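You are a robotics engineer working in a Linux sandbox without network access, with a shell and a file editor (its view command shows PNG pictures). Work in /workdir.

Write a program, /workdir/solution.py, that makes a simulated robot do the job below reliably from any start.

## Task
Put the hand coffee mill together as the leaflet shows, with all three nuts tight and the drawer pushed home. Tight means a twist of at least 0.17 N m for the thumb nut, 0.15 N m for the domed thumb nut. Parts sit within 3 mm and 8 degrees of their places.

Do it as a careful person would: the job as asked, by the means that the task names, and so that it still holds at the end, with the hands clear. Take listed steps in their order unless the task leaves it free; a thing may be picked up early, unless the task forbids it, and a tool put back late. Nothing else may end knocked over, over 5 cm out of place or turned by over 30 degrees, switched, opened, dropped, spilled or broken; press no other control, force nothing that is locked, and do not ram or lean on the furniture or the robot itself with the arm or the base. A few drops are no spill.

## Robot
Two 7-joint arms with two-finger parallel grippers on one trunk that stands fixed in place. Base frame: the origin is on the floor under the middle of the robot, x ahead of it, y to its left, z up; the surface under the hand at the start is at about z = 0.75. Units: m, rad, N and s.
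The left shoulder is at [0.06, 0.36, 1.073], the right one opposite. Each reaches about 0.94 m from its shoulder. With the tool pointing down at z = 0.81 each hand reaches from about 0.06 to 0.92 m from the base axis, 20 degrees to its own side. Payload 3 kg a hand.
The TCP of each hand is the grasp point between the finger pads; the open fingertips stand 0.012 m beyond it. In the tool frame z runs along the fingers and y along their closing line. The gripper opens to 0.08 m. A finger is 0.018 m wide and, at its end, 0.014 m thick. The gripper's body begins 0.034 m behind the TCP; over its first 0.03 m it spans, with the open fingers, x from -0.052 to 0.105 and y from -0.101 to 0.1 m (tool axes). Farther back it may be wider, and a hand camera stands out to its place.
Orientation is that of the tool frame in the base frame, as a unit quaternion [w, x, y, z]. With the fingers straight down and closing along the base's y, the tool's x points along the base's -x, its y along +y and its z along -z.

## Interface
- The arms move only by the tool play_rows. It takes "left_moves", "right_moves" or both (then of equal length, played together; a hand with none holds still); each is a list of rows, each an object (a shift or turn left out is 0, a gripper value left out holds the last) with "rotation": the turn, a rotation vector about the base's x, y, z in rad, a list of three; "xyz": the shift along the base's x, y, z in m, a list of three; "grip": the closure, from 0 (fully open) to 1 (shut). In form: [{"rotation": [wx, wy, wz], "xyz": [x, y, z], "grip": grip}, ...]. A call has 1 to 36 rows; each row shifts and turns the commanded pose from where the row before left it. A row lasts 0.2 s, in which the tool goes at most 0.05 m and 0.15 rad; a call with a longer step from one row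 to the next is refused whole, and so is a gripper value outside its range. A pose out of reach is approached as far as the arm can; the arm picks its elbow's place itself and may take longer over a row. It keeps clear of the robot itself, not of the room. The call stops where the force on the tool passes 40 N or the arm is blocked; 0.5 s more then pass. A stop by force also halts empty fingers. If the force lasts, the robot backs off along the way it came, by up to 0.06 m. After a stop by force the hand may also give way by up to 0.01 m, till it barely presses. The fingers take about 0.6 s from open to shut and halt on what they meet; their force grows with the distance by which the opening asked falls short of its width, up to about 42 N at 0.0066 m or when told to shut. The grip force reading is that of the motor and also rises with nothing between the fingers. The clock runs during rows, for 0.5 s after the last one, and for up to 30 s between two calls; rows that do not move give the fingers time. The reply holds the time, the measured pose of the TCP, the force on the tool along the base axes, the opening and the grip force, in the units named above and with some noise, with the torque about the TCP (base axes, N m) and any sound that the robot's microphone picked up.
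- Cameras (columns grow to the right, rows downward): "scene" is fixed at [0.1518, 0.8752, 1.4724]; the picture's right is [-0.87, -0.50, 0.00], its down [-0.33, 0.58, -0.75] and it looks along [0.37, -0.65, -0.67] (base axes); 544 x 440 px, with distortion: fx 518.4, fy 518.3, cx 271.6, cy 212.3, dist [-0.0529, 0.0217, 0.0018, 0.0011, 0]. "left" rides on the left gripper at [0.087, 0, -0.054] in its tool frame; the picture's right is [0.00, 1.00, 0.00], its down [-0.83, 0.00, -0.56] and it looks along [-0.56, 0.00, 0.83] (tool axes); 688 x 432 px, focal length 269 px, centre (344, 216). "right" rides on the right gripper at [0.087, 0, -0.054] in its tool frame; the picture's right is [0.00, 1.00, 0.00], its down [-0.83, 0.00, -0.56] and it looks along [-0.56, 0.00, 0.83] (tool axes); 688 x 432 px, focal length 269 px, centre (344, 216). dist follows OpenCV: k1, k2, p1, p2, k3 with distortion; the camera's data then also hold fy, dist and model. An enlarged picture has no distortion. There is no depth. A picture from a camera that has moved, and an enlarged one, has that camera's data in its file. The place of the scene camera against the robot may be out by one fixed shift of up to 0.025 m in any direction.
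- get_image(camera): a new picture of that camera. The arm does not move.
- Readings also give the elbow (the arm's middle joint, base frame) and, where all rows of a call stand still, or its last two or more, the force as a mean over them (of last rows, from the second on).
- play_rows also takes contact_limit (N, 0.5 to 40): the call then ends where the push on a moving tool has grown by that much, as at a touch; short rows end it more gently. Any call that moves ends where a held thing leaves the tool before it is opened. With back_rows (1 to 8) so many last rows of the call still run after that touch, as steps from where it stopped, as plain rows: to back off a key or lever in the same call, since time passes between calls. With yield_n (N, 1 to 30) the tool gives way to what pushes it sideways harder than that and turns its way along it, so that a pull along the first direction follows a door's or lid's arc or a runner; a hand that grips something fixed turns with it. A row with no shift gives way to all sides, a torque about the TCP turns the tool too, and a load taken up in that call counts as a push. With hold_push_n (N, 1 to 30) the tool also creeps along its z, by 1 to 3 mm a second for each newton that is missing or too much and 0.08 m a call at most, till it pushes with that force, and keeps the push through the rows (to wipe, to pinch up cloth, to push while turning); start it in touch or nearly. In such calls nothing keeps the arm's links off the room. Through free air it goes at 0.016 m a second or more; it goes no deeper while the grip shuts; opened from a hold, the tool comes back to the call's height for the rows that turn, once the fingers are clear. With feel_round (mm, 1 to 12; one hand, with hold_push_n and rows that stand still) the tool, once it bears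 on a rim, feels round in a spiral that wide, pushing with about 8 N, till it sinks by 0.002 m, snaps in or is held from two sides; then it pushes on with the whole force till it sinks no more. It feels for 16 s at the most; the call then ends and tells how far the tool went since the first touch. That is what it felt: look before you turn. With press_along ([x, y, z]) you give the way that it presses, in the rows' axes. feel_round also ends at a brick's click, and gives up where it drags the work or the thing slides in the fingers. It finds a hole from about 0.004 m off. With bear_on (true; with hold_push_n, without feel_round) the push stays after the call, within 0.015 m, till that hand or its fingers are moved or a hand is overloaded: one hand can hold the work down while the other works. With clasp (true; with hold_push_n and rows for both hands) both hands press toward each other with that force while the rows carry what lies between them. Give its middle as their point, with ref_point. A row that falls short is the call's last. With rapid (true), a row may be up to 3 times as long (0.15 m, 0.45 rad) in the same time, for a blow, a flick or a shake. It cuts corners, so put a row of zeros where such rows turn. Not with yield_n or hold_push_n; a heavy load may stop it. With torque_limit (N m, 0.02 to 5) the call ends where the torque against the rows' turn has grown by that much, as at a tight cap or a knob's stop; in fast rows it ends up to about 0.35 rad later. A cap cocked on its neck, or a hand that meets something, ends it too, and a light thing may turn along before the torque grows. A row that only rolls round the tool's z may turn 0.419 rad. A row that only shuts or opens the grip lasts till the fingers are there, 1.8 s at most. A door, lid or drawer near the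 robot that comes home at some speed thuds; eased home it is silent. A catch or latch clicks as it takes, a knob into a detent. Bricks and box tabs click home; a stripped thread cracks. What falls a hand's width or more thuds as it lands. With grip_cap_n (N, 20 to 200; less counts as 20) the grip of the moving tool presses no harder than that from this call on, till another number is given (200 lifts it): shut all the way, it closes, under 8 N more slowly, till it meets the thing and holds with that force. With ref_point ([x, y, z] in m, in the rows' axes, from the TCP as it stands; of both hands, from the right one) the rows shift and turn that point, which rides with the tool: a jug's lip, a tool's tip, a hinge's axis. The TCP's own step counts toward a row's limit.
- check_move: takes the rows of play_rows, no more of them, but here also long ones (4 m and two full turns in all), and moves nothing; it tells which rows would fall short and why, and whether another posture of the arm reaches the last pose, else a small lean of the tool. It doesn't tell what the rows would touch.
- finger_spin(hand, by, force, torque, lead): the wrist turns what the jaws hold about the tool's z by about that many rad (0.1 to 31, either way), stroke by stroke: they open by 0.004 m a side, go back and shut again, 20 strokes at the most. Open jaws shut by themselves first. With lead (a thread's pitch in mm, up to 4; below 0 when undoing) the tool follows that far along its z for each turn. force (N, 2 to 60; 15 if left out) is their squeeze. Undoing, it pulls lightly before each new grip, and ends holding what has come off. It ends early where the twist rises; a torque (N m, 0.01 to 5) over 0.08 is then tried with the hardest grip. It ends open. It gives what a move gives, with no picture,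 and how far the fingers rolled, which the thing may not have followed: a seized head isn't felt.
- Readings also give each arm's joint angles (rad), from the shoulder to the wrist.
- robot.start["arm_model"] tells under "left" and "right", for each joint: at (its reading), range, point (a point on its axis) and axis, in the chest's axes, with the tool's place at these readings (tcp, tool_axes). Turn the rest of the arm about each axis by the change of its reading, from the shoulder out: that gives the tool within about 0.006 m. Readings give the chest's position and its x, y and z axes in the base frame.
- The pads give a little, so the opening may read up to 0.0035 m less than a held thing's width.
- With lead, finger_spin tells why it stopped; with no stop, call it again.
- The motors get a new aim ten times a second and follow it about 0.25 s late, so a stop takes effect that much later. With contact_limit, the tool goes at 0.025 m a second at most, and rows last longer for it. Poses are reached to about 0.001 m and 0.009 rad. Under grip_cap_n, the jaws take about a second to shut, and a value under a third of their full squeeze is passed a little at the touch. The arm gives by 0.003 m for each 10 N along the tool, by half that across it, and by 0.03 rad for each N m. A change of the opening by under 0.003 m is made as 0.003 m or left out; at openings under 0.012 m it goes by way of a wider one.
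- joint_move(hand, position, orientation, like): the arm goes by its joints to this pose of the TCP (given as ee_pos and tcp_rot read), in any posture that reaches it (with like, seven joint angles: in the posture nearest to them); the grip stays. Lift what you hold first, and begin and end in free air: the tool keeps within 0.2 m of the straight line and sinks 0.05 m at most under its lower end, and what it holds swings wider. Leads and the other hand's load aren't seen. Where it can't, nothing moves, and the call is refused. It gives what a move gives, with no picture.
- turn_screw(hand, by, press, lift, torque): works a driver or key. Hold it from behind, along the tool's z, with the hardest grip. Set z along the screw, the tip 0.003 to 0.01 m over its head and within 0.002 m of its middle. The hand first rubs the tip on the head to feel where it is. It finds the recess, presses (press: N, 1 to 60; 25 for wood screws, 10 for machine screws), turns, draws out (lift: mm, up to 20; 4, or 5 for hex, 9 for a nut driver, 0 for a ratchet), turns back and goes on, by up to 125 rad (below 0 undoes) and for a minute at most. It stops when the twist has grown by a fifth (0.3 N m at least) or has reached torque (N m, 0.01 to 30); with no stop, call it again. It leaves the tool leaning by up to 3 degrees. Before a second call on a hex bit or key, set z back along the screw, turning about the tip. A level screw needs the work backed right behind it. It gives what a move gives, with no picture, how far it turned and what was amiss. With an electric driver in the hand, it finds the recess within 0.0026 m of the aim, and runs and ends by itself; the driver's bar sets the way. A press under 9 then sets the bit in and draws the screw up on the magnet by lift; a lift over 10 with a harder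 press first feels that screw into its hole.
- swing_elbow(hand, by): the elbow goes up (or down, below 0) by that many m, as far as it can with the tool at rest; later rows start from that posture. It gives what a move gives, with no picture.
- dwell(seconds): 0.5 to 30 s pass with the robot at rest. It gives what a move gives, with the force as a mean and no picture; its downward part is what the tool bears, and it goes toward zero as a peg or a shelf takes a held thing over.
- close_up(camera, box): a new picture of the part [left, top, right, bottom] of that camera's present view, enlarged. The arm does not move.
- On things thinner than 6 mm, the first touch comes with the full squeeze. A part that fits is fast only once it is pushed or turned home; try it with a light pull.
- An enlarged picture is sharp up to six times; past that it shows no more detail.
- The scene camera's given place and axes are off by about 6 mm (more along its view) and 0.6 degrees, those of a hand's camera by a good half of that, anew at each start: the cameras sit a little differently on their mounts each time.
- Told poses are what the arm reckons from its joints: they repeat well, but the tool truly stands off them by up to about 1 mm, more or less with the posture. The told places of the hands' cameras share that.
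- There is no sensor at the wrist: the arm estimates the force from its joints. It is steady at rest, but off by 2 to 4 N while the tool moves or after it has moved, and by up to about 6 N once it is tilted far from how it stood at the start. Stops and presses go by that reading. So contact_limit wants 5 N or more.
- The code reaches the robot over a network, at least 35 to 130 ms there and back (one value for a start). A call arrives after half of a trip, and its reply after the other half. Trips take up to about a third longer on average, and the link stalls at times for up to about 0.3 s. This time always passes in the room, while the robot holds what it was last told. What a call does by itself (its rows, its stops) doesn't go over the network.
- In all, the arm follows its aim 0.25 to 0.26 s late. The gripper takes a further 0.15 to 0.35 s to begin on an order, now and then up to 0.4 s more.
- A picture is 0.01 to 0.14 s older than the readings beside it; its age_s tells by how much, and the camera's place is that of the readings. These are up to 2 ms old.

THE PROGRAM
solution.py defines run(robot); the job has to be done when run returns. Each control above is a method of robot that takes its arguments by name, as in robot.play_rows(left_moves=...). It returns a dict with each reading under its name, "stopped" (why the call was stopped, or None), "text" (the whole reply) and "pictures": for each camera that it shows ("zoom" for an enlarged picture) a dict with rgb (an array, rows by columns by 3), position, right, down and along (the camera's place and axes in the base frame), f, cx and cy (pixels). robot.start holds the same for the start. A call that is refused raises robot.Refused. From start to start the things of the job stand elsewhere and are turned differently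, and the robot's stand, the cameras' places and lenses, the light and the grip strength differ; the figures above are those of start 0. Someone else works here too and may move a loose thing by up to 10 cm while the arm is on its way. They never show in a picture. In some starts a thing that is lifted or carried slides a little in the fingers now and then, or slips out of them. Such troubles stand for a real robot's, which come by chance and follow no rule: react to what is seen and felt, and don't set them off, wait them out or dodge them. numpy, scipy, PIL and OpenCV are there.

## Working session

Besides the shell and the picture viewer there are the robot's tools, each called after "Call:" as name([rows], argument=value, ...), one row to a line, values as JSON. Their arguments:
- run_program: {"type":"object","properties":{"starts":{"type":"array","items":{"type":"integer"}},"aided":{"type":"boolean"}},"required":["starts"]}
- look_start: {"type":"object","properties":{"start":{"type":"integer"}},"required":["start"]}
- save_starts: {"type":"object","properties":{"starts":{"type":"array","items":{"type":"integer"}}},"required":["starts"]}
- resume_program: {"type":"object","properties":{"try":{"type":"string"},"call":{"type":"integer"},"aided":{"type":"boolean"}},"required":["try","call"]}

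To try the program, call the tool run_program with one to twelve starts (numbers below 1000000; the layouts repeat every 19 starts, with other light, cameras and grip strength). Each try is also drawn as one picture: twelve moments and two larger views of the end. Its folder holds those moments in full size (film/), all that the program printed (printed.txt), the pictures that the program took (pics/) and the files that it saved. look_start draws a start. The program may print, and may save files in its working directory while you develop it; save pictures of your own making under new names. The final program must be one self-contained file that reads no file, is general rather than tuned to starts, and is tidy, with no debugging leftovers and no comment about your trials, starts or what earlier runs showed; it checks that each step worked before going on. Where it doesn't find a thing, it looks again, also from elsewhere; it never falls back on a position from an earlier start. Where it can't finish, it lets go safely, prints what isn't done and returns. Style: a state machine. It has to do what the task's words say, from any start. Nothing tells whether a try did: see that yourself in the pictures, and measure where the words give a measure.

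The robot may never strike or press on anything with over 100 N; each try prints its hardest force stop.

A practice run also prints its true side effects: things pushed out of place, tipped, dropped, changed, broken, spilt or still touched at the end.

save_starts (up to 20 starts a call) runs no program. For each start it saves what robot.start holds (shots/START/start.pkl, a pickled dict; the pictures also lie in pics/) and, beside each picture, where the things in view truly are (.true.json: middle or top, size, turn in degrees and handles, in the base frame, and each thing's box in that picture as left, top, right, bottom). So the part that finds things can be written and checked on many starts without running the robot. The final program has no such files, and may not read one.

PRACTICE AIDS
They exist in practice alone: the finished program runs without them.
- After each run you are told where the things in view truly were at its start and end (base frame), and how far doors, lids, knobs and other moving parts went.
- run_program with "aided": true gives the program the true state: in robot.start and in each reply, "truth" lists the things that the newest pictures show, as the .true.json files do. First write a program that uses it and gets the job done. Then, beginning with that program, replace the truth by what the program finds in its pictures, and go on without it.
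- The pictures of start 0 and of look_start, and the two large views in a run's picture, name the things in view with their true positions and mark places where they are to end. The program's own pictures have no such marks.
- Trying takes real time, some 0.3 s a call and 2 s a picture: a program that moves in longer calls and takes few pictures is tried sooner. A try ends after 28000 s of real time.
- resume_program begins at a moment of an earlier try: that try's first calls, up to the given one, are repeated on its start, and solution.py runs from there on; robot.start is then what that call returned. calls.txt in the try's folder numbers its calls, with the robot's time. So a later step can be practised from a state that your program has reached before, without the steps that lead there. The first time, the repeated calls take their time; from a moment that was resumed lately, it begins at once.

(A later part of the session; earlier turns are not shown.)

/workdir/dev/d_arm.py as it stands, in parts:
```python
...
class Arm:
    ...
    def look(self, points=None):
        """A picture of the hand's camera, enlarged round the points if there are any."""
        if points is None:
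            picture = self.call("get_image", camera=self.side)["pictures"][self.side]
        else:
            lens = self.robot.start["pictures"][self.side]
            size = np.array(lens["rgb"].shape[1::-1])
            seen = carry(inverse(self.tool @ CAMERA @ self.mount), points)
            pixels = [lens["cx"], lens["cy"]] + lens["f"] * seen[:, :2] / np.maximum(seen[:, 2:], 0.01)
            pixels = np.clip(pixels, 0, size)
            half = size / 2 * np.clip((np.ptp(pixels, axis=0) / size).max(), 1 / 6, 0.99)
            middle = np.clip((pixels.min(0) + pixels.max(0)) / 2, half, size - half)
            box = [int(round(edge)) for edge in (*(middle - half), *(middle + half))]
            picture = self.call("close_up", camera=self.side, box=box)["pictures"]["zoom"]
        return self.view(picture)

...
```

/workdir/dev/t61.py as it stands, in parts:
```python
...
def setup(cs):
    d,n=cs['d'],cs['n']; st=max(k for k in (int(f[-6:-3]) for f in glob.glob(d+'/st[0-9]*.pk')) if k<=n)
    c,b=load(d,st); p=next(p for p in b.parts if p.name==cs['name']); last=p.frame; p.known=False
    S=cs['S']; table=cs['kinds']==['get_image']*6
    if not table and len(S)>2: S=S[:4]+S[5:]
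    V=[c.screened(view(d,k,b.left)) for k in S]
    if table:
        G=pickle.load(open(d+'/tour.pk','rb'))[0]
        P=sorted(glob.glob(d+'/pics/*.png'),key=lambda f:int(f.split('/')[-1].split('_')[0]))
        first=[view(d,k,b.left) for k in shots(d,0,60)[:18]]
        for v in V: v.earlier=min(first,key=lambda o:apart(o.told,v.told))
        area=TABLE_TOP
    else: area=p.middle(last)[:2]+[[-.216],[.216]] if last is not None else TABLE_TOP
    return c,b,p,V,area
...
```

Call:
run_program(starts=[228,229,230,231,232,233,234,235,236,237,238,239])

```text
start 228: the program ran to its end; ended at 992 s after 607 calls; force stops 0; side effects: none; picture: runs/066_start228/film.png
truly, at the start (base frame, m): mill case middle [0.622, 0.269, 0.802], turned -2.0 degrees; burr spindle middle [0.753, 0.283, 0.808], turned -66.0 degrees; ring burr middle [0.444, 0.287, 0.765], turned -62.0 degrees; hopper middle [0.667, 0.592, 0.777], turned 71.0 degrees; thrust collar middle [0.553, 0.385, 0.754], turned -53.0 degrees; crank middle [0.488, 0.1, 0.769], turned 25.0 degrees; grounds drawer middle [0.495, -0.053, 0.771], turned 137.0 degrees; thumb nut middle [0.44, 0.187, 0.759], turned -108.0 degrees; thumb nut middle [0.771, 0.056, 0.759], turned 58.0 degrees; domed thumb nut middle [0.756, 0.195, 0.76], turned 28.0 degrees; vanilla syrup middle [0.628, -0.165, 0.816], turned -84.0 degrees; mint syrup middle [0.558, -0.24, 0.816], turned -87.0 degrees; cherry syrup middle [0.718, -0.245, 0.816], turned -98.0 degrees
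truly, at the end (base frame, m): mill case middle [0.592, 0.266, 0.802], turned 0.0 degrees; burr spindle middle [0.593, 0.266, 0.862], turned -97.0 degrees; ring burr middle [0.592, 0.266, 0.832], turned -1.0 degrees; hopper middle [0.593, 0.266, 0.864], turned 45.0 degrees; thrust collar middle [0.593, 0.266, 0.895], turned -51.0 degrees; crank middle [0.638, 0.265, 0.918], turned -1.0 degrees; grounds drawer middle [0.592, 0.247, 0.783], turned 0.0 degrees; thumb nut middle [0.534, 0.208, 0.85], turned 65.0 degrees; thumb nut middle [0.65, 0.324, 0.85], turned 38.0 degrees; domed thumb nut middle [0.594, 0.266, 0.919], turned -134.0 degrees
The mill is put together.

start 229: the program ran to its end; ended at 1007 s after 618 calls; force stops 0; side effects: none; picture: runs/066_start229/film.png
truly, at the start (base frame, m): mill case middle [0.762, 0.296, 0.802], turned -173.0 degrees; burr spindle middle [0.595, 0.226, 0.808], turned 99.0 degrees; ring burr middle [0.505, 0.416, 0.765], turned 16.0 degrees; hopper middle [0.659, 0.554, 0.777], turned 93.0 degrees; thrust collar middle [0.67, 0.421, 0.754], turned 147.0 degrees; crank middle [0.773, 0.015, 0.769], turned 175.0 degrees; grounds drawer middle [0.533, 0.05, 0.771], turned 93.0 degrees; thumb nut middle [0.58, 0.327, 0.759], turned 117.0 degrees; thumb nut middle [0.576, 0.43, 0.759], turned 60.0 degrees; domed thumb nut middle [0.565, 0.162, 0.76], turned -77.0 degrees; mint syrup middle [0.608, -0.19, 0.816], turned -87.0 degrees; vanilla syrup middle [0.678, -0.115, 0.816], turned -84.0 degrees
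truly, at the end (base frame, m): mill case middle [0.726, 0.294, 0.802], turned -158.0 degrees; burr spindle middle [0.726, 0.294, 0.862], turned -71.0 degrees; ring burr middle [0.726, 0.293, 0.832], turned 22.0 degrees; hopper middle [0.727, 0.294, 0.864], turned 67.0 degrees; thrust collar middle [0.727, 0.293, 0.895], turned 65.0 degrees; crank middle [0.686, 0.277, 0.918], turned -158.0 degrees; grounds drawer middle [0.719, 0.312, 0.783], turned -158.0 degrees; thumb nut middle [0.694, 0.218, 0.85], turned 152.0 degrees; thumb nut middle [0.758, 0.37, 0.85], turned -9.0 degrees; domed thumb nut middle [0.726, 0.293, 0.919], turned 17.0 degrees
spindle: the spindle has begun to slide in the fingers
crank: the part slipped out of the fingers
drawer: the drawer has begun to slide in the fingers
drawer: the part slipped out of the fingers
The mill is put together.

start 230: the program ran to its end; ended at 1025 s after 594 calls; force stops 0; side effects: none; picture: runs/066_start230/film.png
truly, at the start (base frame, m): mill case middle [0.657, 0.207, 0.802], turned -170.0 degrees; burr spindle middle [0.522, 0.324, 0.808], turned -53.0 degrees; ring burr middle [0.606, 0.408, 0.765], turned 15.0 degrees; hopper middle [0.667, 0.592, 0.777], turned 137.0 degrees; thrust collar middle [0.683, 0.371, 0.754], turned 58.0 degrees; crank middle [0.429, 0.275, 0.769], turned -64.0 degrees; grounds drawer middle [0.849, -0.067, 0.771], turned -55.0 degrees; thumb nut middle [0.673, 0.05, 0.759], turned 152.0 degrees; thumb nut middle [0.471, 0.05, 0.759], turned 157.0 degrees; domed thumb nut middle [0.604, -0.068, 0.76], turned 22.0 degrees; vanilla syrup middle [0.628, -0.165, 0.816], turned -84.0 degrees; mint syrup middle [0.558, -0.24, 0.816], turned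 -87.0 degrees; cherry syrup middle [0.718, -0.245, 0.816], turned -98.0 degrees
truly, at the end (base frame, m): mill case middle [0.651, 0.207, 0.802], turned -154.0 degrees; burr spindle middle [0.652, 0.208, 0.862], turned 108.0 degrees; ring burr middle [0.652, 0.207, 0.832], turned 27.0 degrees; hopper middle [0.652, 0.208, 0.864], turned 71.0 degrees; thrust collar middle [0.652, 0.208, 0.895], turned -9.0 degrees; crank middle [0.613, 0.189, 0.919], turned -155.0 degrees; grounds drawer middle [0.642, 0.224, 0.783], turned -154.0 degrees; thumb nut middle [0.678, 0.285, 0.85], turned -167.0 degrees; thumb nut middle [0.624, 0.13, 0.85], turned 118.0 degrees; domed thumb nut middle [0.652, 0.208, 0.919], turned 55.0 degrees
The mill is put together.

start 231: the program ran to its end; ended at 1294 s after 739 calls; force stops 0; side effects: none; picture: runs/066_start231/film.png
truly, at the start (base frame, m): mill case middle [0.664, 0.262, 0.802], turned -85.0 degrees; burr spindle middle [0.655, 0.105, 0.808], turned -68.0 degrees; ring burr middle [0.533, 0.33, 0.765], turned -1.0 degrees; hopper middle [0.692, 0.539, 0.777], turned 176.0 degrees; thrust collar middle [0.766, 0.393, 0.754], turned 95.0 degrees; crank middle [0.72, 0.065, 0.769], turned -95.0 degrees; grounds drawer middle [0.492, 0.065, 0.771], turned -1.0 degrees; thumb nut middle [0.666, -0.007, 0.759], turned 155.0 degrees; thumb nut middle [0.785, 0.035, 0.759], turned 41.0 degrees; domed thumb nut middle [0.573, 0.389, 0.76], turned 84.0 degrees; vanilla syrup middle [0.628, -0.165, 0.816], turned -84.0 degrees; mint syrup middle [0.558, -0.24, 0.816], turned -87.0 degrees; cherry syrup middle [0.718, -0.245, 0.816], turned -98.0 degrees
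truly, at the end (base frame, m): mill case middle [0.679, 0.243, 0.802], turned -56.0 degrees; burr spindle middle [0.68, 0.242, 0.863], turned -153.0 degrees; hopper middle [0.68, 0.242, 0.864], turned 169.0 degrees; thrust collar middle [0.68, 0.242, 0.895], turned 43.0 degrees; crank middle [0.705, 0.204, 0.917], turned -57.0 degrees; grounds drawer middle [0.662, 0.232, 0.783], turned -56.0 degrees; thumb nut middle [0.599, 0.259, 0.85], turned 140.0 degrees; thumb nut middle [0.76, 0.226, 0.85], turned 138.0 degrees; domed thumb nut middle [0.681, 0.241, 0.919], turned -159.0 degrees
domed nut: the part slipped out of the fingers
domed nut: no hand could take it as it lay
The mill is put together.

start 232: the program ran to its end; ended at 1210 s after 715 calls; force stops 0; side effects: none; picture: runs/066_start232/film.png
truly, at the start (base frame, m): mill case middle [0.695, 0.293, 0.802], turned 57.0 degrees; burr spindle middle [0.625, 0.599, 0.808], turned 93.0 degrees; ring burr middle [0.5, 0.31, 0.765], turned -161.0 degrees; hopper middle [0.429, 0.484, 0.777], turned 103.0 degrees; thrust collar middle [0.529, 0.22, 0.754], turned -83.0 degrees; crank middle [0.621, 0.076, 0.769], turned 99.0 degrees; grounds drawer middle [0.472, 0.026, 0.771], turned 129.0 degrees; thumb nut middle [0.775, 0.089, 0.759], turned -76.0 degrees; thumb nut middle [0.725, 0.098, 0.759], turned 93.0 degrees; domed thumb nut middle [0.464, 0.207, 0.76], turned -128.0 degrees; vanilla syrup middle [0.628, -0.165, 0.816], turned -84.0 degrees; mint syrup middle [0.558, -0.24, 0.816], turned -87.0 degrees; cherry syrup middle [0.718, -0.245, 0.816], turned -98.0 degrees; mill leaflet middle [0.919, 0.238, 0.883], turned -89.0 degrees
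truly, at the end (base frame, m): mill case middle [0.641, 0.284, 0.802], turned -40.0 degrees; burr spindle middle [0.642, 0.283, 0.863], turned 44.0 degrees; ring burr middle [0.642, 0.284, 0.832], turned 140.0 degrees; hopper middle [0.642, 0.283, 0.864], turned 5.0 degrees; thrust collar middle [0.643, 0.283, 0.895], turned -71.0 degrees; crank middle [0.677, 0.255, 0.917], turned -39.0 degrees; grounds drawer middle [0.629, 0.268, 0.783], turned -40.0 degrees; thumb nut middle [0.559, 0.277, 0.85], turned -133.0 degrees; thumb nut middle [0.723, 0.29, 0.85], turned 162.0 degrees; domed thumb nut middle [0.643, 0.282, 0.919], turned 148.0 degrees
first thumb nut: the part slipped out of the fingers
first thumb nut: the part slipped out of the fingers
The mill is put together.

start 233: the program ran to its end; ended at 945 s after 593 calls; force stops 1, the hardest at 40 N; side effects: none; picture: runs/066_start233/film.png
truly, at the start (base frame, m): mill case middle [0.617, 0.328, 0.802], turned 152.0 degrees; burr spindle middle [0.708, 0.544, 0.808], turned -82.0 degrees; ring burr middle [0.615, 0.507, 0.765], turned -117.0 degrees; hopper middle [0.535, 0.667, 0.777], turned -180.0 degrees; thrust collar middle [0.528, 0.469, 0.754], turned 42.0 degrees; crank middle [0.655, -0.032, 0.769], turned 22.0 degrees; grounds drawer middle [0.574, 0.121, 0.771], turned 131.0 degrees; thumb nut middle [0.709, 0.171, 0.759], turned -158.0 degrees; thumb nut middle [0.709, 0.039, 0.759], turned -53.0 degrees; domed thumb nut middle [0.452, 0.155, 0.76], turned -129.0 degrees; vanilla syrup middle [0.578, -0.115, 0.816], turned -84.0 degrees; cherry syrup middle [0.668, -0.195, 0.816], turned -98.0 degrees; syrup leaflet middle [0.867, -0.35, 0.883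], turned -90.0 degrees; mill leaflet middle [0.864, 0.309, 0.883], turned -91.0 degrees
truly, at the end (base frame, m): mill case middle [0.588, 0.33, 0.802], turned -166.0 degrees; burr spindle middle [0.588, 0.33, 0.862], turned 98.0 degrees; ring burr middle [0.589, 0.33, 0.832], turned -167.0 degrees; hopper middle [0.588, 0.33, 0.864], turned -121.0 degrees; thrust collar middle [0.588, 0.33, 0.895], turned -32.0 degrees; crank middle [0.545, 0.319, 0.918], turned -166.0 degrees; grounds drawer middle [0.584, 0.349, 0.783], turned -166.0 degrees; thumb nut middle [0.545, 0.26, 0.85], turned 24.0 degrees; thumb nut middle [0.631, 0.4, 0.85], turned -143.0 degrees; domed thumb nut middle [0.587, 0.33, 0.919], turned -35.0 degrees; syrup stand middle [0.563, -0.38, 0.767], turned -90.0 degrees
The mill is put together.

start 234: the program ran to its end; ended at 984 s after 582 calls; force stops 0; side effects: none; picture: runs/066_start234/film.png
truly, at the start (base frame, m): mill case middle [0.637, 0.263, 0.802], turned 174.0 degrees; burr spindle middle [0.763, 0.351, 0.808], turned 81.0 degrees; ring burr middle [0.601, 0.442, 0.765], turned 147.0 degrees; hopper middle [0.658, 0.597, 0.777], turned 120.0 degrees; thrust collar middle [0.51, 0.36, 0.754], turned 87.0 degrees; crank middle [0.706, 0.038, 0.769], turned 77.0 degrees; grounds drawer middle [0.356, 0.166, 0.771], turned -57.0 degrees; thumb nut middle [0.427, 0.376, 0.759], turned 166.0 degrees; thumb nut middle [0.593, 0.109, 0.759], turned 106.0 degrees; domed thumb nut middle [0.483, 0.093, 0.76], turned -20.0 degrees; vanilla syrup middle [0.628, -0.165, 0.816], turned -84.0 degrees; mint syrup middle [0.558, -0.24, 0.816], turned -87.0 degrees; cherry syrup middle [0.718, -0.245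, 0.816], turned -98.0 degrees
truly, at the end (base frame, m): mill case middle [0.632, 0.264, 0.802], turned -172.0 degrees; burr spindle middle [0.633, 0.264, 0.862], turned -178.0 degrees; ring burr middle [0.633, 0.264, 0.832], turned 8.0 degrees; hopper middle [0.633, 0.265, 0.864], turned 53.0 degrees; thrust collar middle [0.633, 0.264, 0.895], turned -39.0 degrees; crank middle [0.589, 0.258, 0.918], turned -172.0 degrees; grounds drawer middle [0.629, 0.283, 0.783], turned -172.0 degrees; thumb nut middle [0.681, 0.33, 0.85], turned 127.0 degrees; thumb nut middle [0.583, 0.198, 0.85], turned -67.0 degrees; domed thumb nut middle [0.633, 0.265, 0.919], turned 25.0 degrees
The mill is put together.

start 235: the program ran to its end; ended at 1068 s after 629 calls; force stops 0; side effects: none; picture: runs/066_start235/film.png
truly, at the start (base frame, m): mill case middle [0.664, 0.305, 0.802], turned -91.0 degrees; burr spindle middle [0.491, 0.161, 0.808], turned 61.0 degrees; ring burr middle [0.405, 0.332, 0.765], turned 172.0 degrees; hopper middle [0.556, 0.62, 0.777], turned -159.0 degrees; thrust collar middle [0.493, 0.504, 0.754], turned 127.0 degrees; crank middle [0.602, 0.159, 0.769], turned 14.0 degrees; grounds drawer middle [0.536, 0.014, 0.771], turned -82.0 degrees; thumb nut middle [0.698, 0.181, 0.759], turned -101.0 degrees; thumb nut middle [0.533, 0.359, 0.759], turned 137.0 degrees; domed thumb nut middle [0.662, 0.425, 0.76], turned 1.0 degrees; vanilla syrup middle [0.578, -0.115, 0.816], turned -84.0 degrees; mint syrup middle [0.508, -0.19, 0.816], turned -87.0 degrees; cherry syrup middle [0.668, -0.195, 0.816], turned -98.0 degrees
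truly, at the end (base frame, m): mill case middle [0.636, 0.304, 0.802], turned -45.0 degrees; burr spindle middle [0.637, 0.304, 0.863], turned 38.0 degrees; ring burr middle [0.636, 0.304, 0.832], turned 135.0 degrees; hopper middle [0.637, 0.303, 0.864], turned -180.0 degrees; thrust collar middle [0.637, 0.303, 0.895], turned 96.0 degrees; crank middle [0.668, 0.272, 0.917], turned -45.0 degrees; grounds drawer middle [0.622, 0.291, 0.783], turned -45.0 degrees; thumb nut middle [0.554, 0.304, 0.85], turned -138.0 degrees; thumb nut middle [0.718, 0.304, 0.85], turned 40.0 degrees; domed thumb nut middle [0.637, 0.302, 0.919], turned -164.0 degrees; syrup stand middle [0.563, -0.38, 0.767], turned -90.0 degrees
The mill is put together.

start 236: the program ran to its end; ended at 998 s after 609 calls; force stops 0; side effects: none; picture: runs/066_start236/film.png
truly, at the start (base frame, m): mill case middle [0.653, 0.28, 0.802], turned -175.0 degrees; burr spindle middle [0.664, 0.585, 0.808], turned 23.0 degrees; ring burr middle [0.4, 0.496, 0.765], turned -156.0 degrees; hopper middle [0.552, 0.527, 0.777], turned 106.0 degrees; thrust collar middle [0.392, 0.213, 0.754], turned -82.0 degrees; crank middle [0.74, 0.078, 0.769], turned -101.0 degrees; grounds drawer middle [0.571, 0.037, 0.771], turned -49.0 degrees; thumb nut middle [0.473, 0.291, 0.759], turned -128.0 degrees; thumb nut middle [0.868, 0.042, 0.759], turned 15.0 degrees; domed thumb nut middle [0.528, 0.368, 0.76], turned -127.0 degrees; vanilla syrup middle [0.578, -0.115, 0.816], turned -84.0 degrees; mint syrup middle [0.508, -0.19, 0.816], turned -87.0 degrees; cherry syrup middle [0.668, -0.195, 0.816], turned -98.0 degrees
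truly, at the end (base frame, m): mill case middle [0.622, 0.282, 0.802], turned -159.0 degrees; burr spindle middle [0.621, 0.283, 0.862], turned 104.0 degrees; ring burr middle [0.622, 0.283, 0.832], turned -159.0 degrees; hopper middle [0.622, 0.283, 0.864], turned 66.0 degrees; thrust collar middle [0.621, 0.283, 0.895], turned -135.0 degrees; crank middle [0.58, 0.267, 0.918], turned -159.0 degrees; grounds drawer middle [0.614, 0.301, 0.783], turned -159.0 degrees; thumb nut middle [0.588, 0.208, 0.85], turned -158.0 degrees; thumb nut middle [0.655, 0.357, 0.85], turned -166.0 degrees; domed thumb nut middle [0.621, 0.282, 0.919], turned -113.0 degrees; syrup stand middle [0.563, -0.38, 0.767], turned -90.0 degrees
The mill is put together.

start 237: the program ran to its end; ended at 1057 s after 602 calls; force stops 0; side effects: none; picture: runs/066_start237/film.png
truly, at the start (base frame, m): mill case middle [0.723, 0.198, 0.802], turned 180.0 degrees; burr spindle middle [0.481, 0.362, 0.808], turned -2.0 degrees; ring burr middle [0.582, 0.101, 0.765], turned -14.0 degrees; hopper middle [0.735, 0.598, 0.777], turned -10.0 degrees; thrust collar middle [0.685, 0.444, 0.754], turned 11.0 degrees; crank middle [0.741, -0.005, 0.769], turned 42.0 degrees; grounds drawer middle [0.456, -0.057, 0.771], turned -168.0 degrees; thumb nut middle [0.531, 0.238, 0.759], turned 32.0 degrees; thumb nut middle [0.6, -0.035, 0.759], turned -155.0 degrees; domed thumb nut middle [0.72, 0.08, 0.76], turned 45.0 degrees; mint syrup middle [0.558, -0.24, 0.816], turned -87.0 degrees; vanilla syrup middle [0.628, -0.165, 0.816], turned -84.0 degrees
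truly, at the end (base frame, m): mill case middle [0.684, 0.194, 0.802], turned -149.0 degrees; burr spindle middle [0.683, 0.194, 0.862], turned -156.0 degrees; ring burr middle [0.684, 0.194, 0.832], turned -150.0 degrees; hopper middle [0.684, 0.195, 0.864], turned 76.0 degrees; thrust collar middle [0.684, 0.195, 0.895], turned -104.0 degrees; crank middle [0.645, 0.172, 0.918], turned -150.0 degrees; grounds drawer middle [0.674, 0.211, 0.783], turned -149.0 degrees; thumb nut middle [0.664, 0.114, 0.85], turned -80.0 degrees; thumb nut middle [0.704, 0.273, 0.85], turned 146.0 degrees; domed thumb nut middle [0.683, 0.195, 0.919], turned 76.0 degrees
second thumb nut: the second thumb nut has begun to slide in the fingers
second thumb nut: the part slipped out of the fingers
drawer: the part slipped out of the fingers
The mill is put together.

start 238: the program ran to its end; ended at 1112 s after 680 calls; force stops 0; side effects: none; picture: runs/066_start238/film.png
truly, at the start (base frame, m): mill case middle [0.477, 0.32, 0.802], turned 66.0 degrees; burr spindle middle [0.635, 0.338, 0.808], turned 35.0 degrees; ring burr middle [0.578, 0.495, 0.765], turned 65.0 degrees; hopper middle [0.567, 0.638, 0.777], turned 164.0 degrees; thrust collar middle [0.697, 0.328, 0.754], turned 158.0 degrees; crank middle [0.634, 0.175, 0.769], turned -64.0 degrees; grounds drawer middle [0.532, 0.03, 0.771], turned -81.0 degrees; thumb nut middle [0.406, 0.469, 0.759], turned 98.0 degrees; thumb nut middle [0.418, 0.158, 0.759], turned -83.0 degrees; domed thumb nut middle [0.696, 0.057, 0.76], turned 70.0 degrees; vanilla syrup middle [0.578, -0.115, 0.816], turned -84.0 degrees; mint syrup middle [0.508, -0.19, 0.816], turned -87.0 degrees; cherry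 syrup middle [0.668, -0.195, 0.816], turned -98.0 degrees
truly, at the end (base frame, m): mill case middle [0.472, 0.317, 0.802], turned 21.0 degrees; burr spindle middle [0.473, 0.318, 0.862], turned 16.0 degrees; ring burr middle [0.473, 0.318, 0.832], turned 22.0 degrees; hopper middle [0.472, 0.319, 0.864], turned -114.0 degrees; thrust collar middle [0.472, 0.319, 0.895], turned -156.0 degrees; crank middle [0.514, 0.335, 0.918], turned 22.0 degrees; grounds drawer middle [0.479, 0.299, 0.783], turned 21.0 degrees; thumb nut middle [0.439, 0.242, 0.85], turned 30.0 degrees; thumb nut middle [0.506, 0.392, 0.85], turned -27.0 degrees; domed thumb nut middle [0.473, 0.319, 0.919], turned 162.0 degrees; syrup stand middle [0.563, -0.38, 0.767], turned -90.0 degrees
first thumb nut: the part slipped out of the fingers
collar: the part slipped out of the fingers
drawer: the drawer will not go in
The mill is put together.

start 239: the program ran to its end; ended at 1019 s after 637 calls; force stops 0; side effects: none; picture: runs/066_start239/film.png
truly, at the start (base frame, m): mill case middle [0.501, 0.2, 0.802], turned -36.0 degrees; burr spindle middle [0.661, 0.185, 0.808], turned -13.0 degrees; ring burr middle [0.548, 0.358, 0.765], turned 151.0 degrees; hopper middle [0.648, 0.518, 0.777], turned 3.0 degrees; thrust collar middle [0.444, 0.381, 0.754], turned -127.0 degrees; crank middle [0.788, 0.001, 0.769], turned -2.0 degrees; grounds drawer middle [0.584, -0.015, 0.771], turned -28.0 degrees; thumb nut middle [0.711, 0.08, 0.759], turned -140.0 degrees; thumb nut middle [0.722, 0.281, 0.759], turned -88.0 degrees; domed thumb nut middle [0.65, 0.269, 0.76], turned 163.0 degrees; vanilla syrup middle [0.628, -0.165, 0.816], turned -84.0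 degrees; mint syrup middle [0.558, -0.24, 0.816], turned -87.0 degrees; cherry syrup middle [0.718, -0.245, 0.816], turned -98.0 degrees
truly, at the end (base frame, m): mill case middle [0.504, 0.2, 0.802], turned -38.0 degrees; burr spindle middle [0.504, 0.2, 0.863], turned -45.0 degrees; ring burr middle [0.505, 0.2, 0.832], turned 142.0 degrees; hopper middle [0.504, 0.2, 0.864], turned 7.0 degrees; crank middle [0.54, 0.172, 0.917], turned -38.0 degrees; grounds drawer middle [0.491, 0.186, 0.783], turned -38.0 degrees; thumb nut middle [0.422, 0.191, 0.85], turned -152.0 degrees; thumb nut middle [0.585, 0.21, 0.85], turned -116.0 degrees; domed thumb nut middle [0.505, 0.199, 0.919], turned 13.0 degrees
The mill is put together.
```

```bash
cd /workdir; cmp solution.py runs/066_start228/solution.py && echo same; ls runs/066_start231/film runs/066_start239/film; grep -n -i "force\|stop" runs/066_start233/calls.txt | head
```

```text
same
runs/066_start231/film:
00_0s.png
01_23s.png
02_116s.png
03_173s.png
04_217s.png
05_304s.png
06_389s.png
07_538s.png
08_688s.png
09_864s.png
10_1200s.png
11_1294s.png

runs/066_start239/film:
00_0s.png
01_24s.png
02_72s.png
03_133s.png
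04_173s.png
05_219s.png
06_305s.png
07_399s.png
08_505s.png
09_626s.png
10_830s.png
11_1019s.png
```

View /workdir/runs/066_start231/film.png

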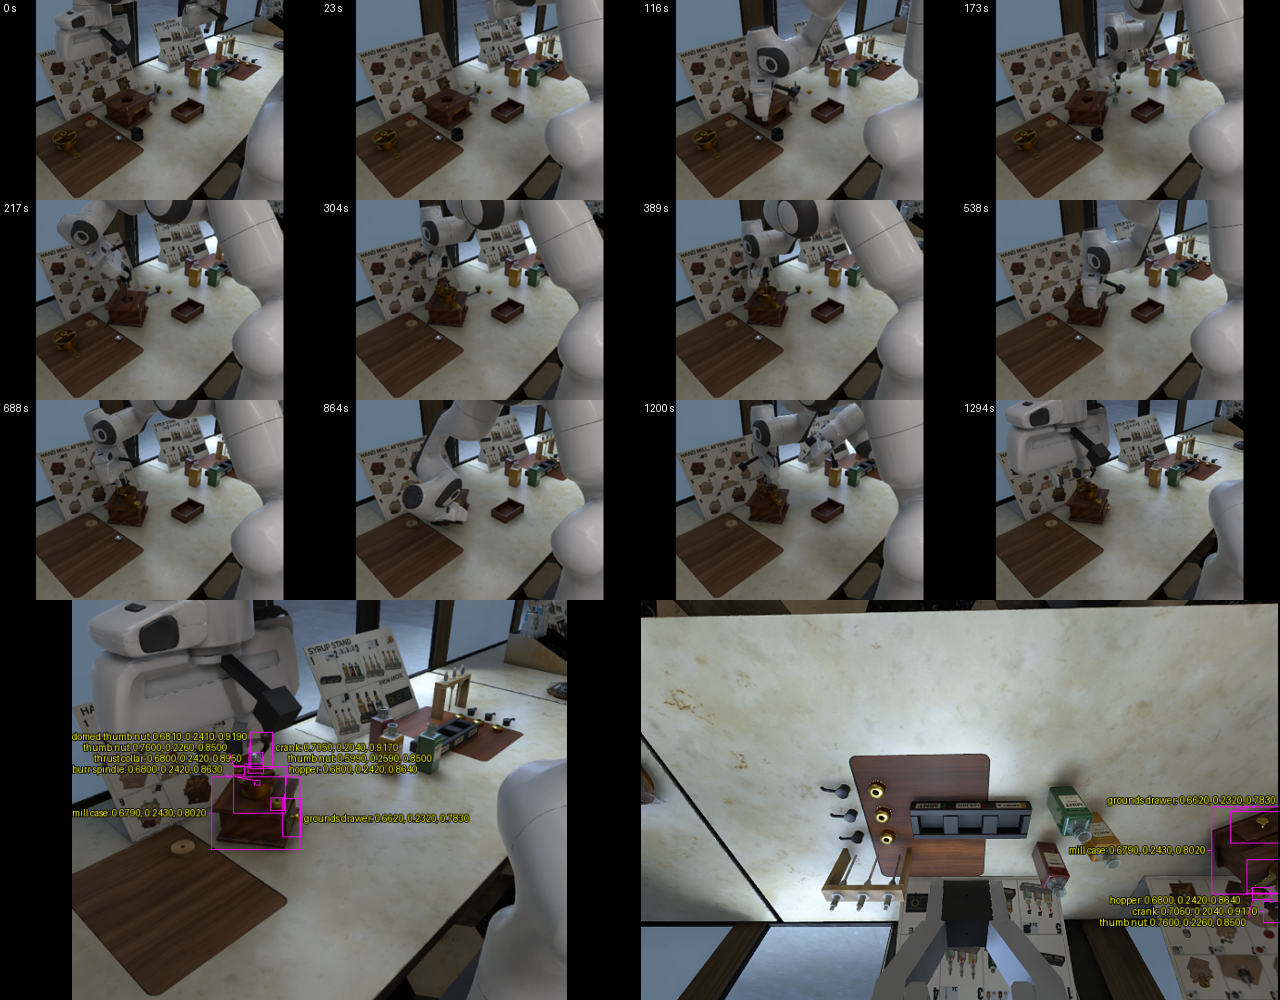

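View /workdir/runs/066_start239/film.png

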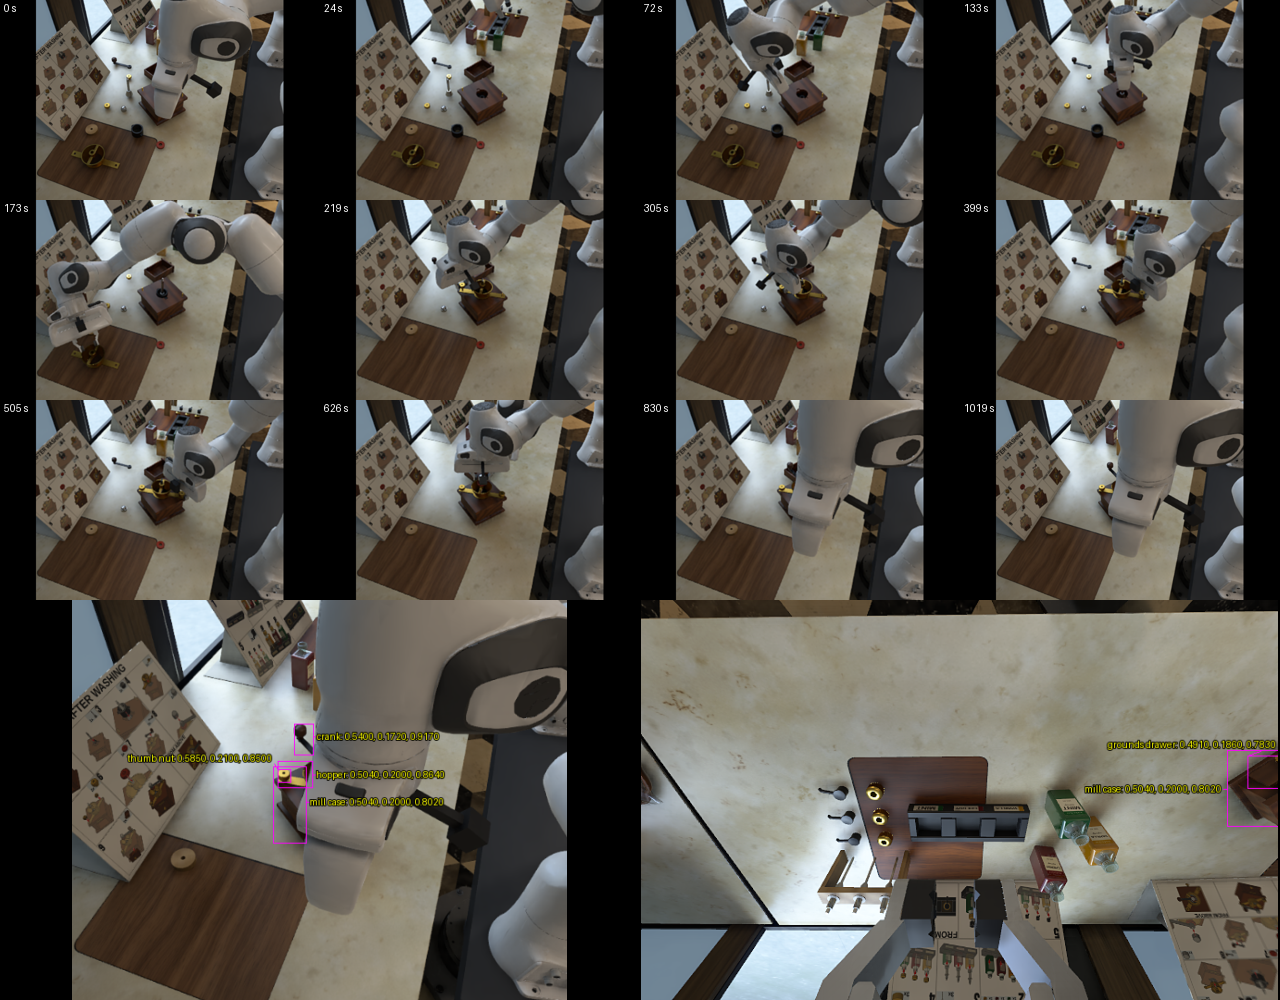

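```bash
cd /workdir; cat > /tmp/q8.py <<'EOF'
import glob,cv2,numpy as np
def pics(d,t0,t1):
    L=[l.split() for l in open(d+'/calls.txt') if l.split()[-1] in('close_up','get_image')]
    P=sorted(glob.glob(d+'/pics/*.png'),key=lambda f:int(f.split('/')[-1].split('_')[0]))[3:]
    print(d,len(L),len(P),L[0])
    return [(float(l[1]),p) for l,p in zip(L,P) if t0<=float(l[1])<=t1]
def mont(A,name):
    ims=[]
    for t,p in A:
        im=cv2.imread(p); im=(255*(im/255.)**0.7).astype(np.uint8); s=min(320/im.shape[1],260/im.shape[0]); im=cv2.resize(im,None,fx=s,fy=s,interpolation=cv2.INTER_AREA)
        o=np.zeros((260,320,3),np.uint8); o[:im.shape[0],:im.shape[1]]=im; cv2.putText(o,'%.0f'%t,(4,16),0,.5,(0,255,255),1); ims.append(o)
    while len(ims)%5: ims.append(0*ims[0])
    cv2.imwrite(name,np.vstack([np.hstack(ims[i:i+5]) for i in range(0,len(ims),5)]))
mont(pics('runs/066_start231',180,235)[:20],'/tmp/m231.png'); mont(pics('runs/066_start239',540,680)[:25],'/tmp/m239.png')
EOF
head -3 runs/066_start231/calls.txt; python3 /tmp/q8.py
```

```text
1 2.2 s play_rows
2 6.4 s play_rows
3 7.6 s swing_elbow
runs/066_start231 238 238 ['5', '10.0', 's', 'get_image']
runs/066_start239 202 202 ['5', '9.3', 's', 'get_image']
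```

View /tmp/m231.png

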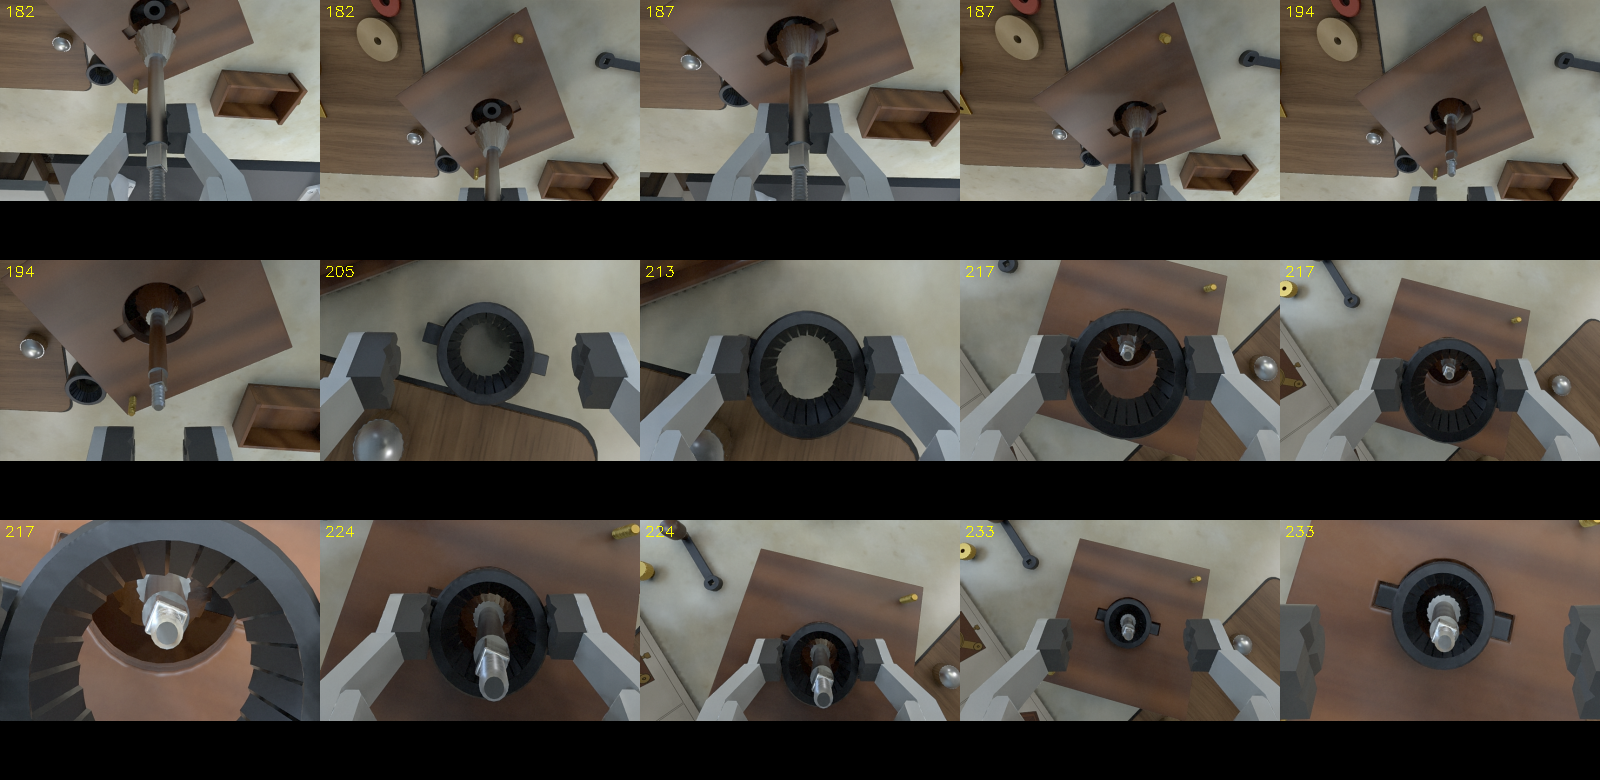

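View /tmp/m239.png

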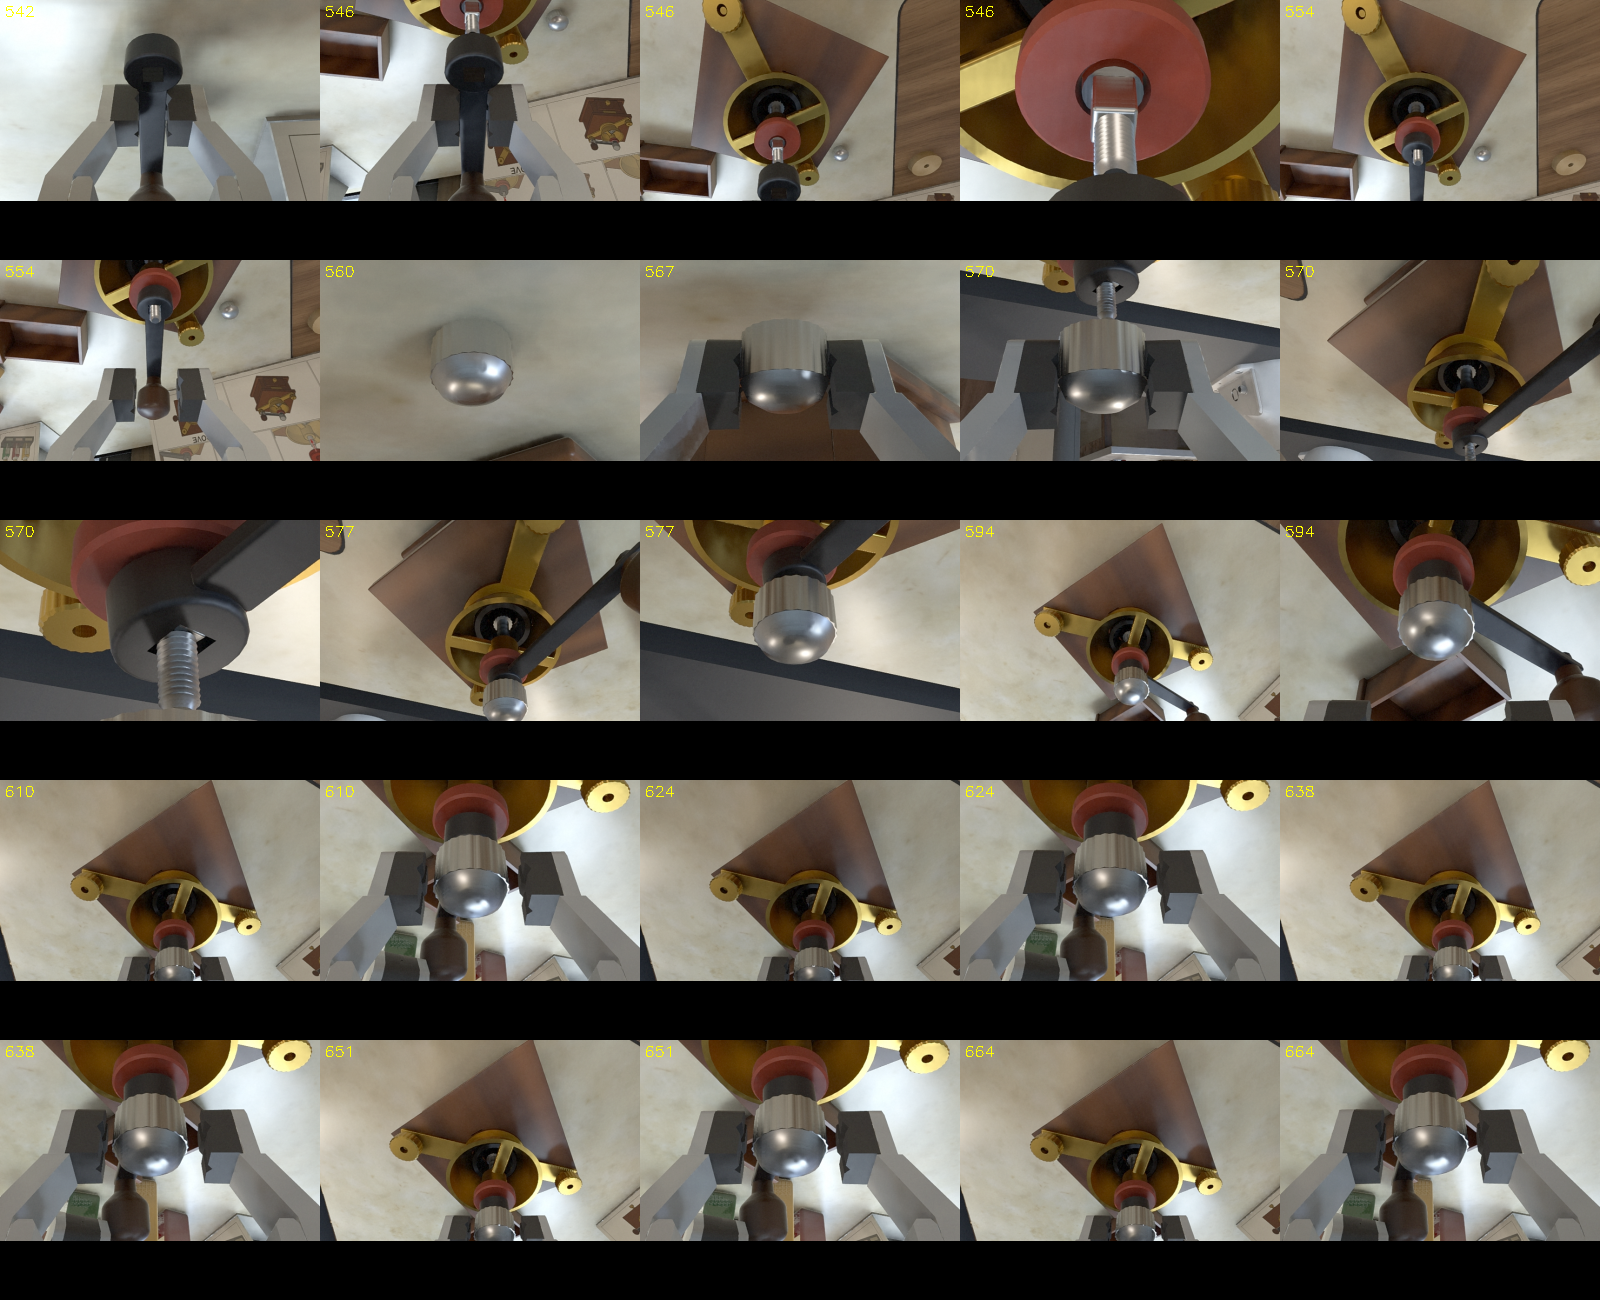

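```bash
cd /workdir; cmp solution.py runs/066_start239/solution.py && echo "same as tried"; sed -n 1,45p solution.py; grep -n -i -E "trial|debug|earlier run|start [0-9]|truth|pickle|[^_a-z.]open\(|np\.load|imread|imwrite|TODO" solution.py; grep -n "print(" solution.py; cat runs/066_start2*/printed.txt | sort | uniq -c
```

```text
same as tried
"""Puts the hand coffee mill together as its leaflet shows.

The left hand's camera first surveys the table. Parts are found and measured by laying models of their edges onto
pictures; whatever else stands there is kept as a relief to stay clear of. The parts are then fitted in the
leaflet's order. Each is measured again where it lies, in the fingers and before its place, is brought home by
touch, and is seen to sit there before the next is taken. Nuts are screwed down till they are seen to be home and
withstand their twist. A part that is lost, lies badly or is in the way is looked for and put down anew.

Poses are 4 x 4 matrices in the base frame. Lengths are in m unless they are said to be in mm.
The state machine is the class Job, at the end.
"""

import math
from collections import Counter, namedtuple
from contextlib import suppress
from dataclasses import dataclass, replace
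from enum import Enum, auto
from functools import cached_property
from itertools import islice, pairwise, product

import cv2
import numpy as np
from scipy.spatial import ConvexHull, cKDTree
from scipy.spatial.transform import Rotation

MM = 1e-3
X, Y, Z = np.eye(3)
TABLE = 0.75
NEAR_EDGE = 0.25            # the table begins beyond this x


class Setback(Exception):
    """A step did not go as planned."""


# --------------------------------------------------------------------------- poses

def turn(vector):
    return cv2.Rodrigues(np.asarray(vector, float))[0]


def turn_between(start, end):
    """The rotation vector, in the outer axes, that takes one orientation to another."""
    return Rotation.from_matrix(end[:3, :3] @ start[:3, :3].T).as_rotvec()

2505:        print(f"{self.step.name}: {trouble}")
2940:        print(f"Not done: {', '.join(undone)}." if undone else "The mill is put together.")
     12 The mill is put together.
      1 collar: the part slipped out of the fingers
      1 crank: the part slipped out of the fingers
      1 domed nut: no hand could take it as it lay
      1 domed nut: the part slipped out of the fingers
      1 drawer: the drawer has begun to slide in the fingers
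      1 drawer: the drawer will not go in
      2 drawer: the part slipped out of the fingers
      3 first thumb nut: the part slipped out of the fingers
      1 second thumb nut: the part slipped out of the fingers
      1 second thumb nut: the second thumb nut has begun to slide in the fingers
      1 spindle: the spindle has begun to slide in the fingers
```

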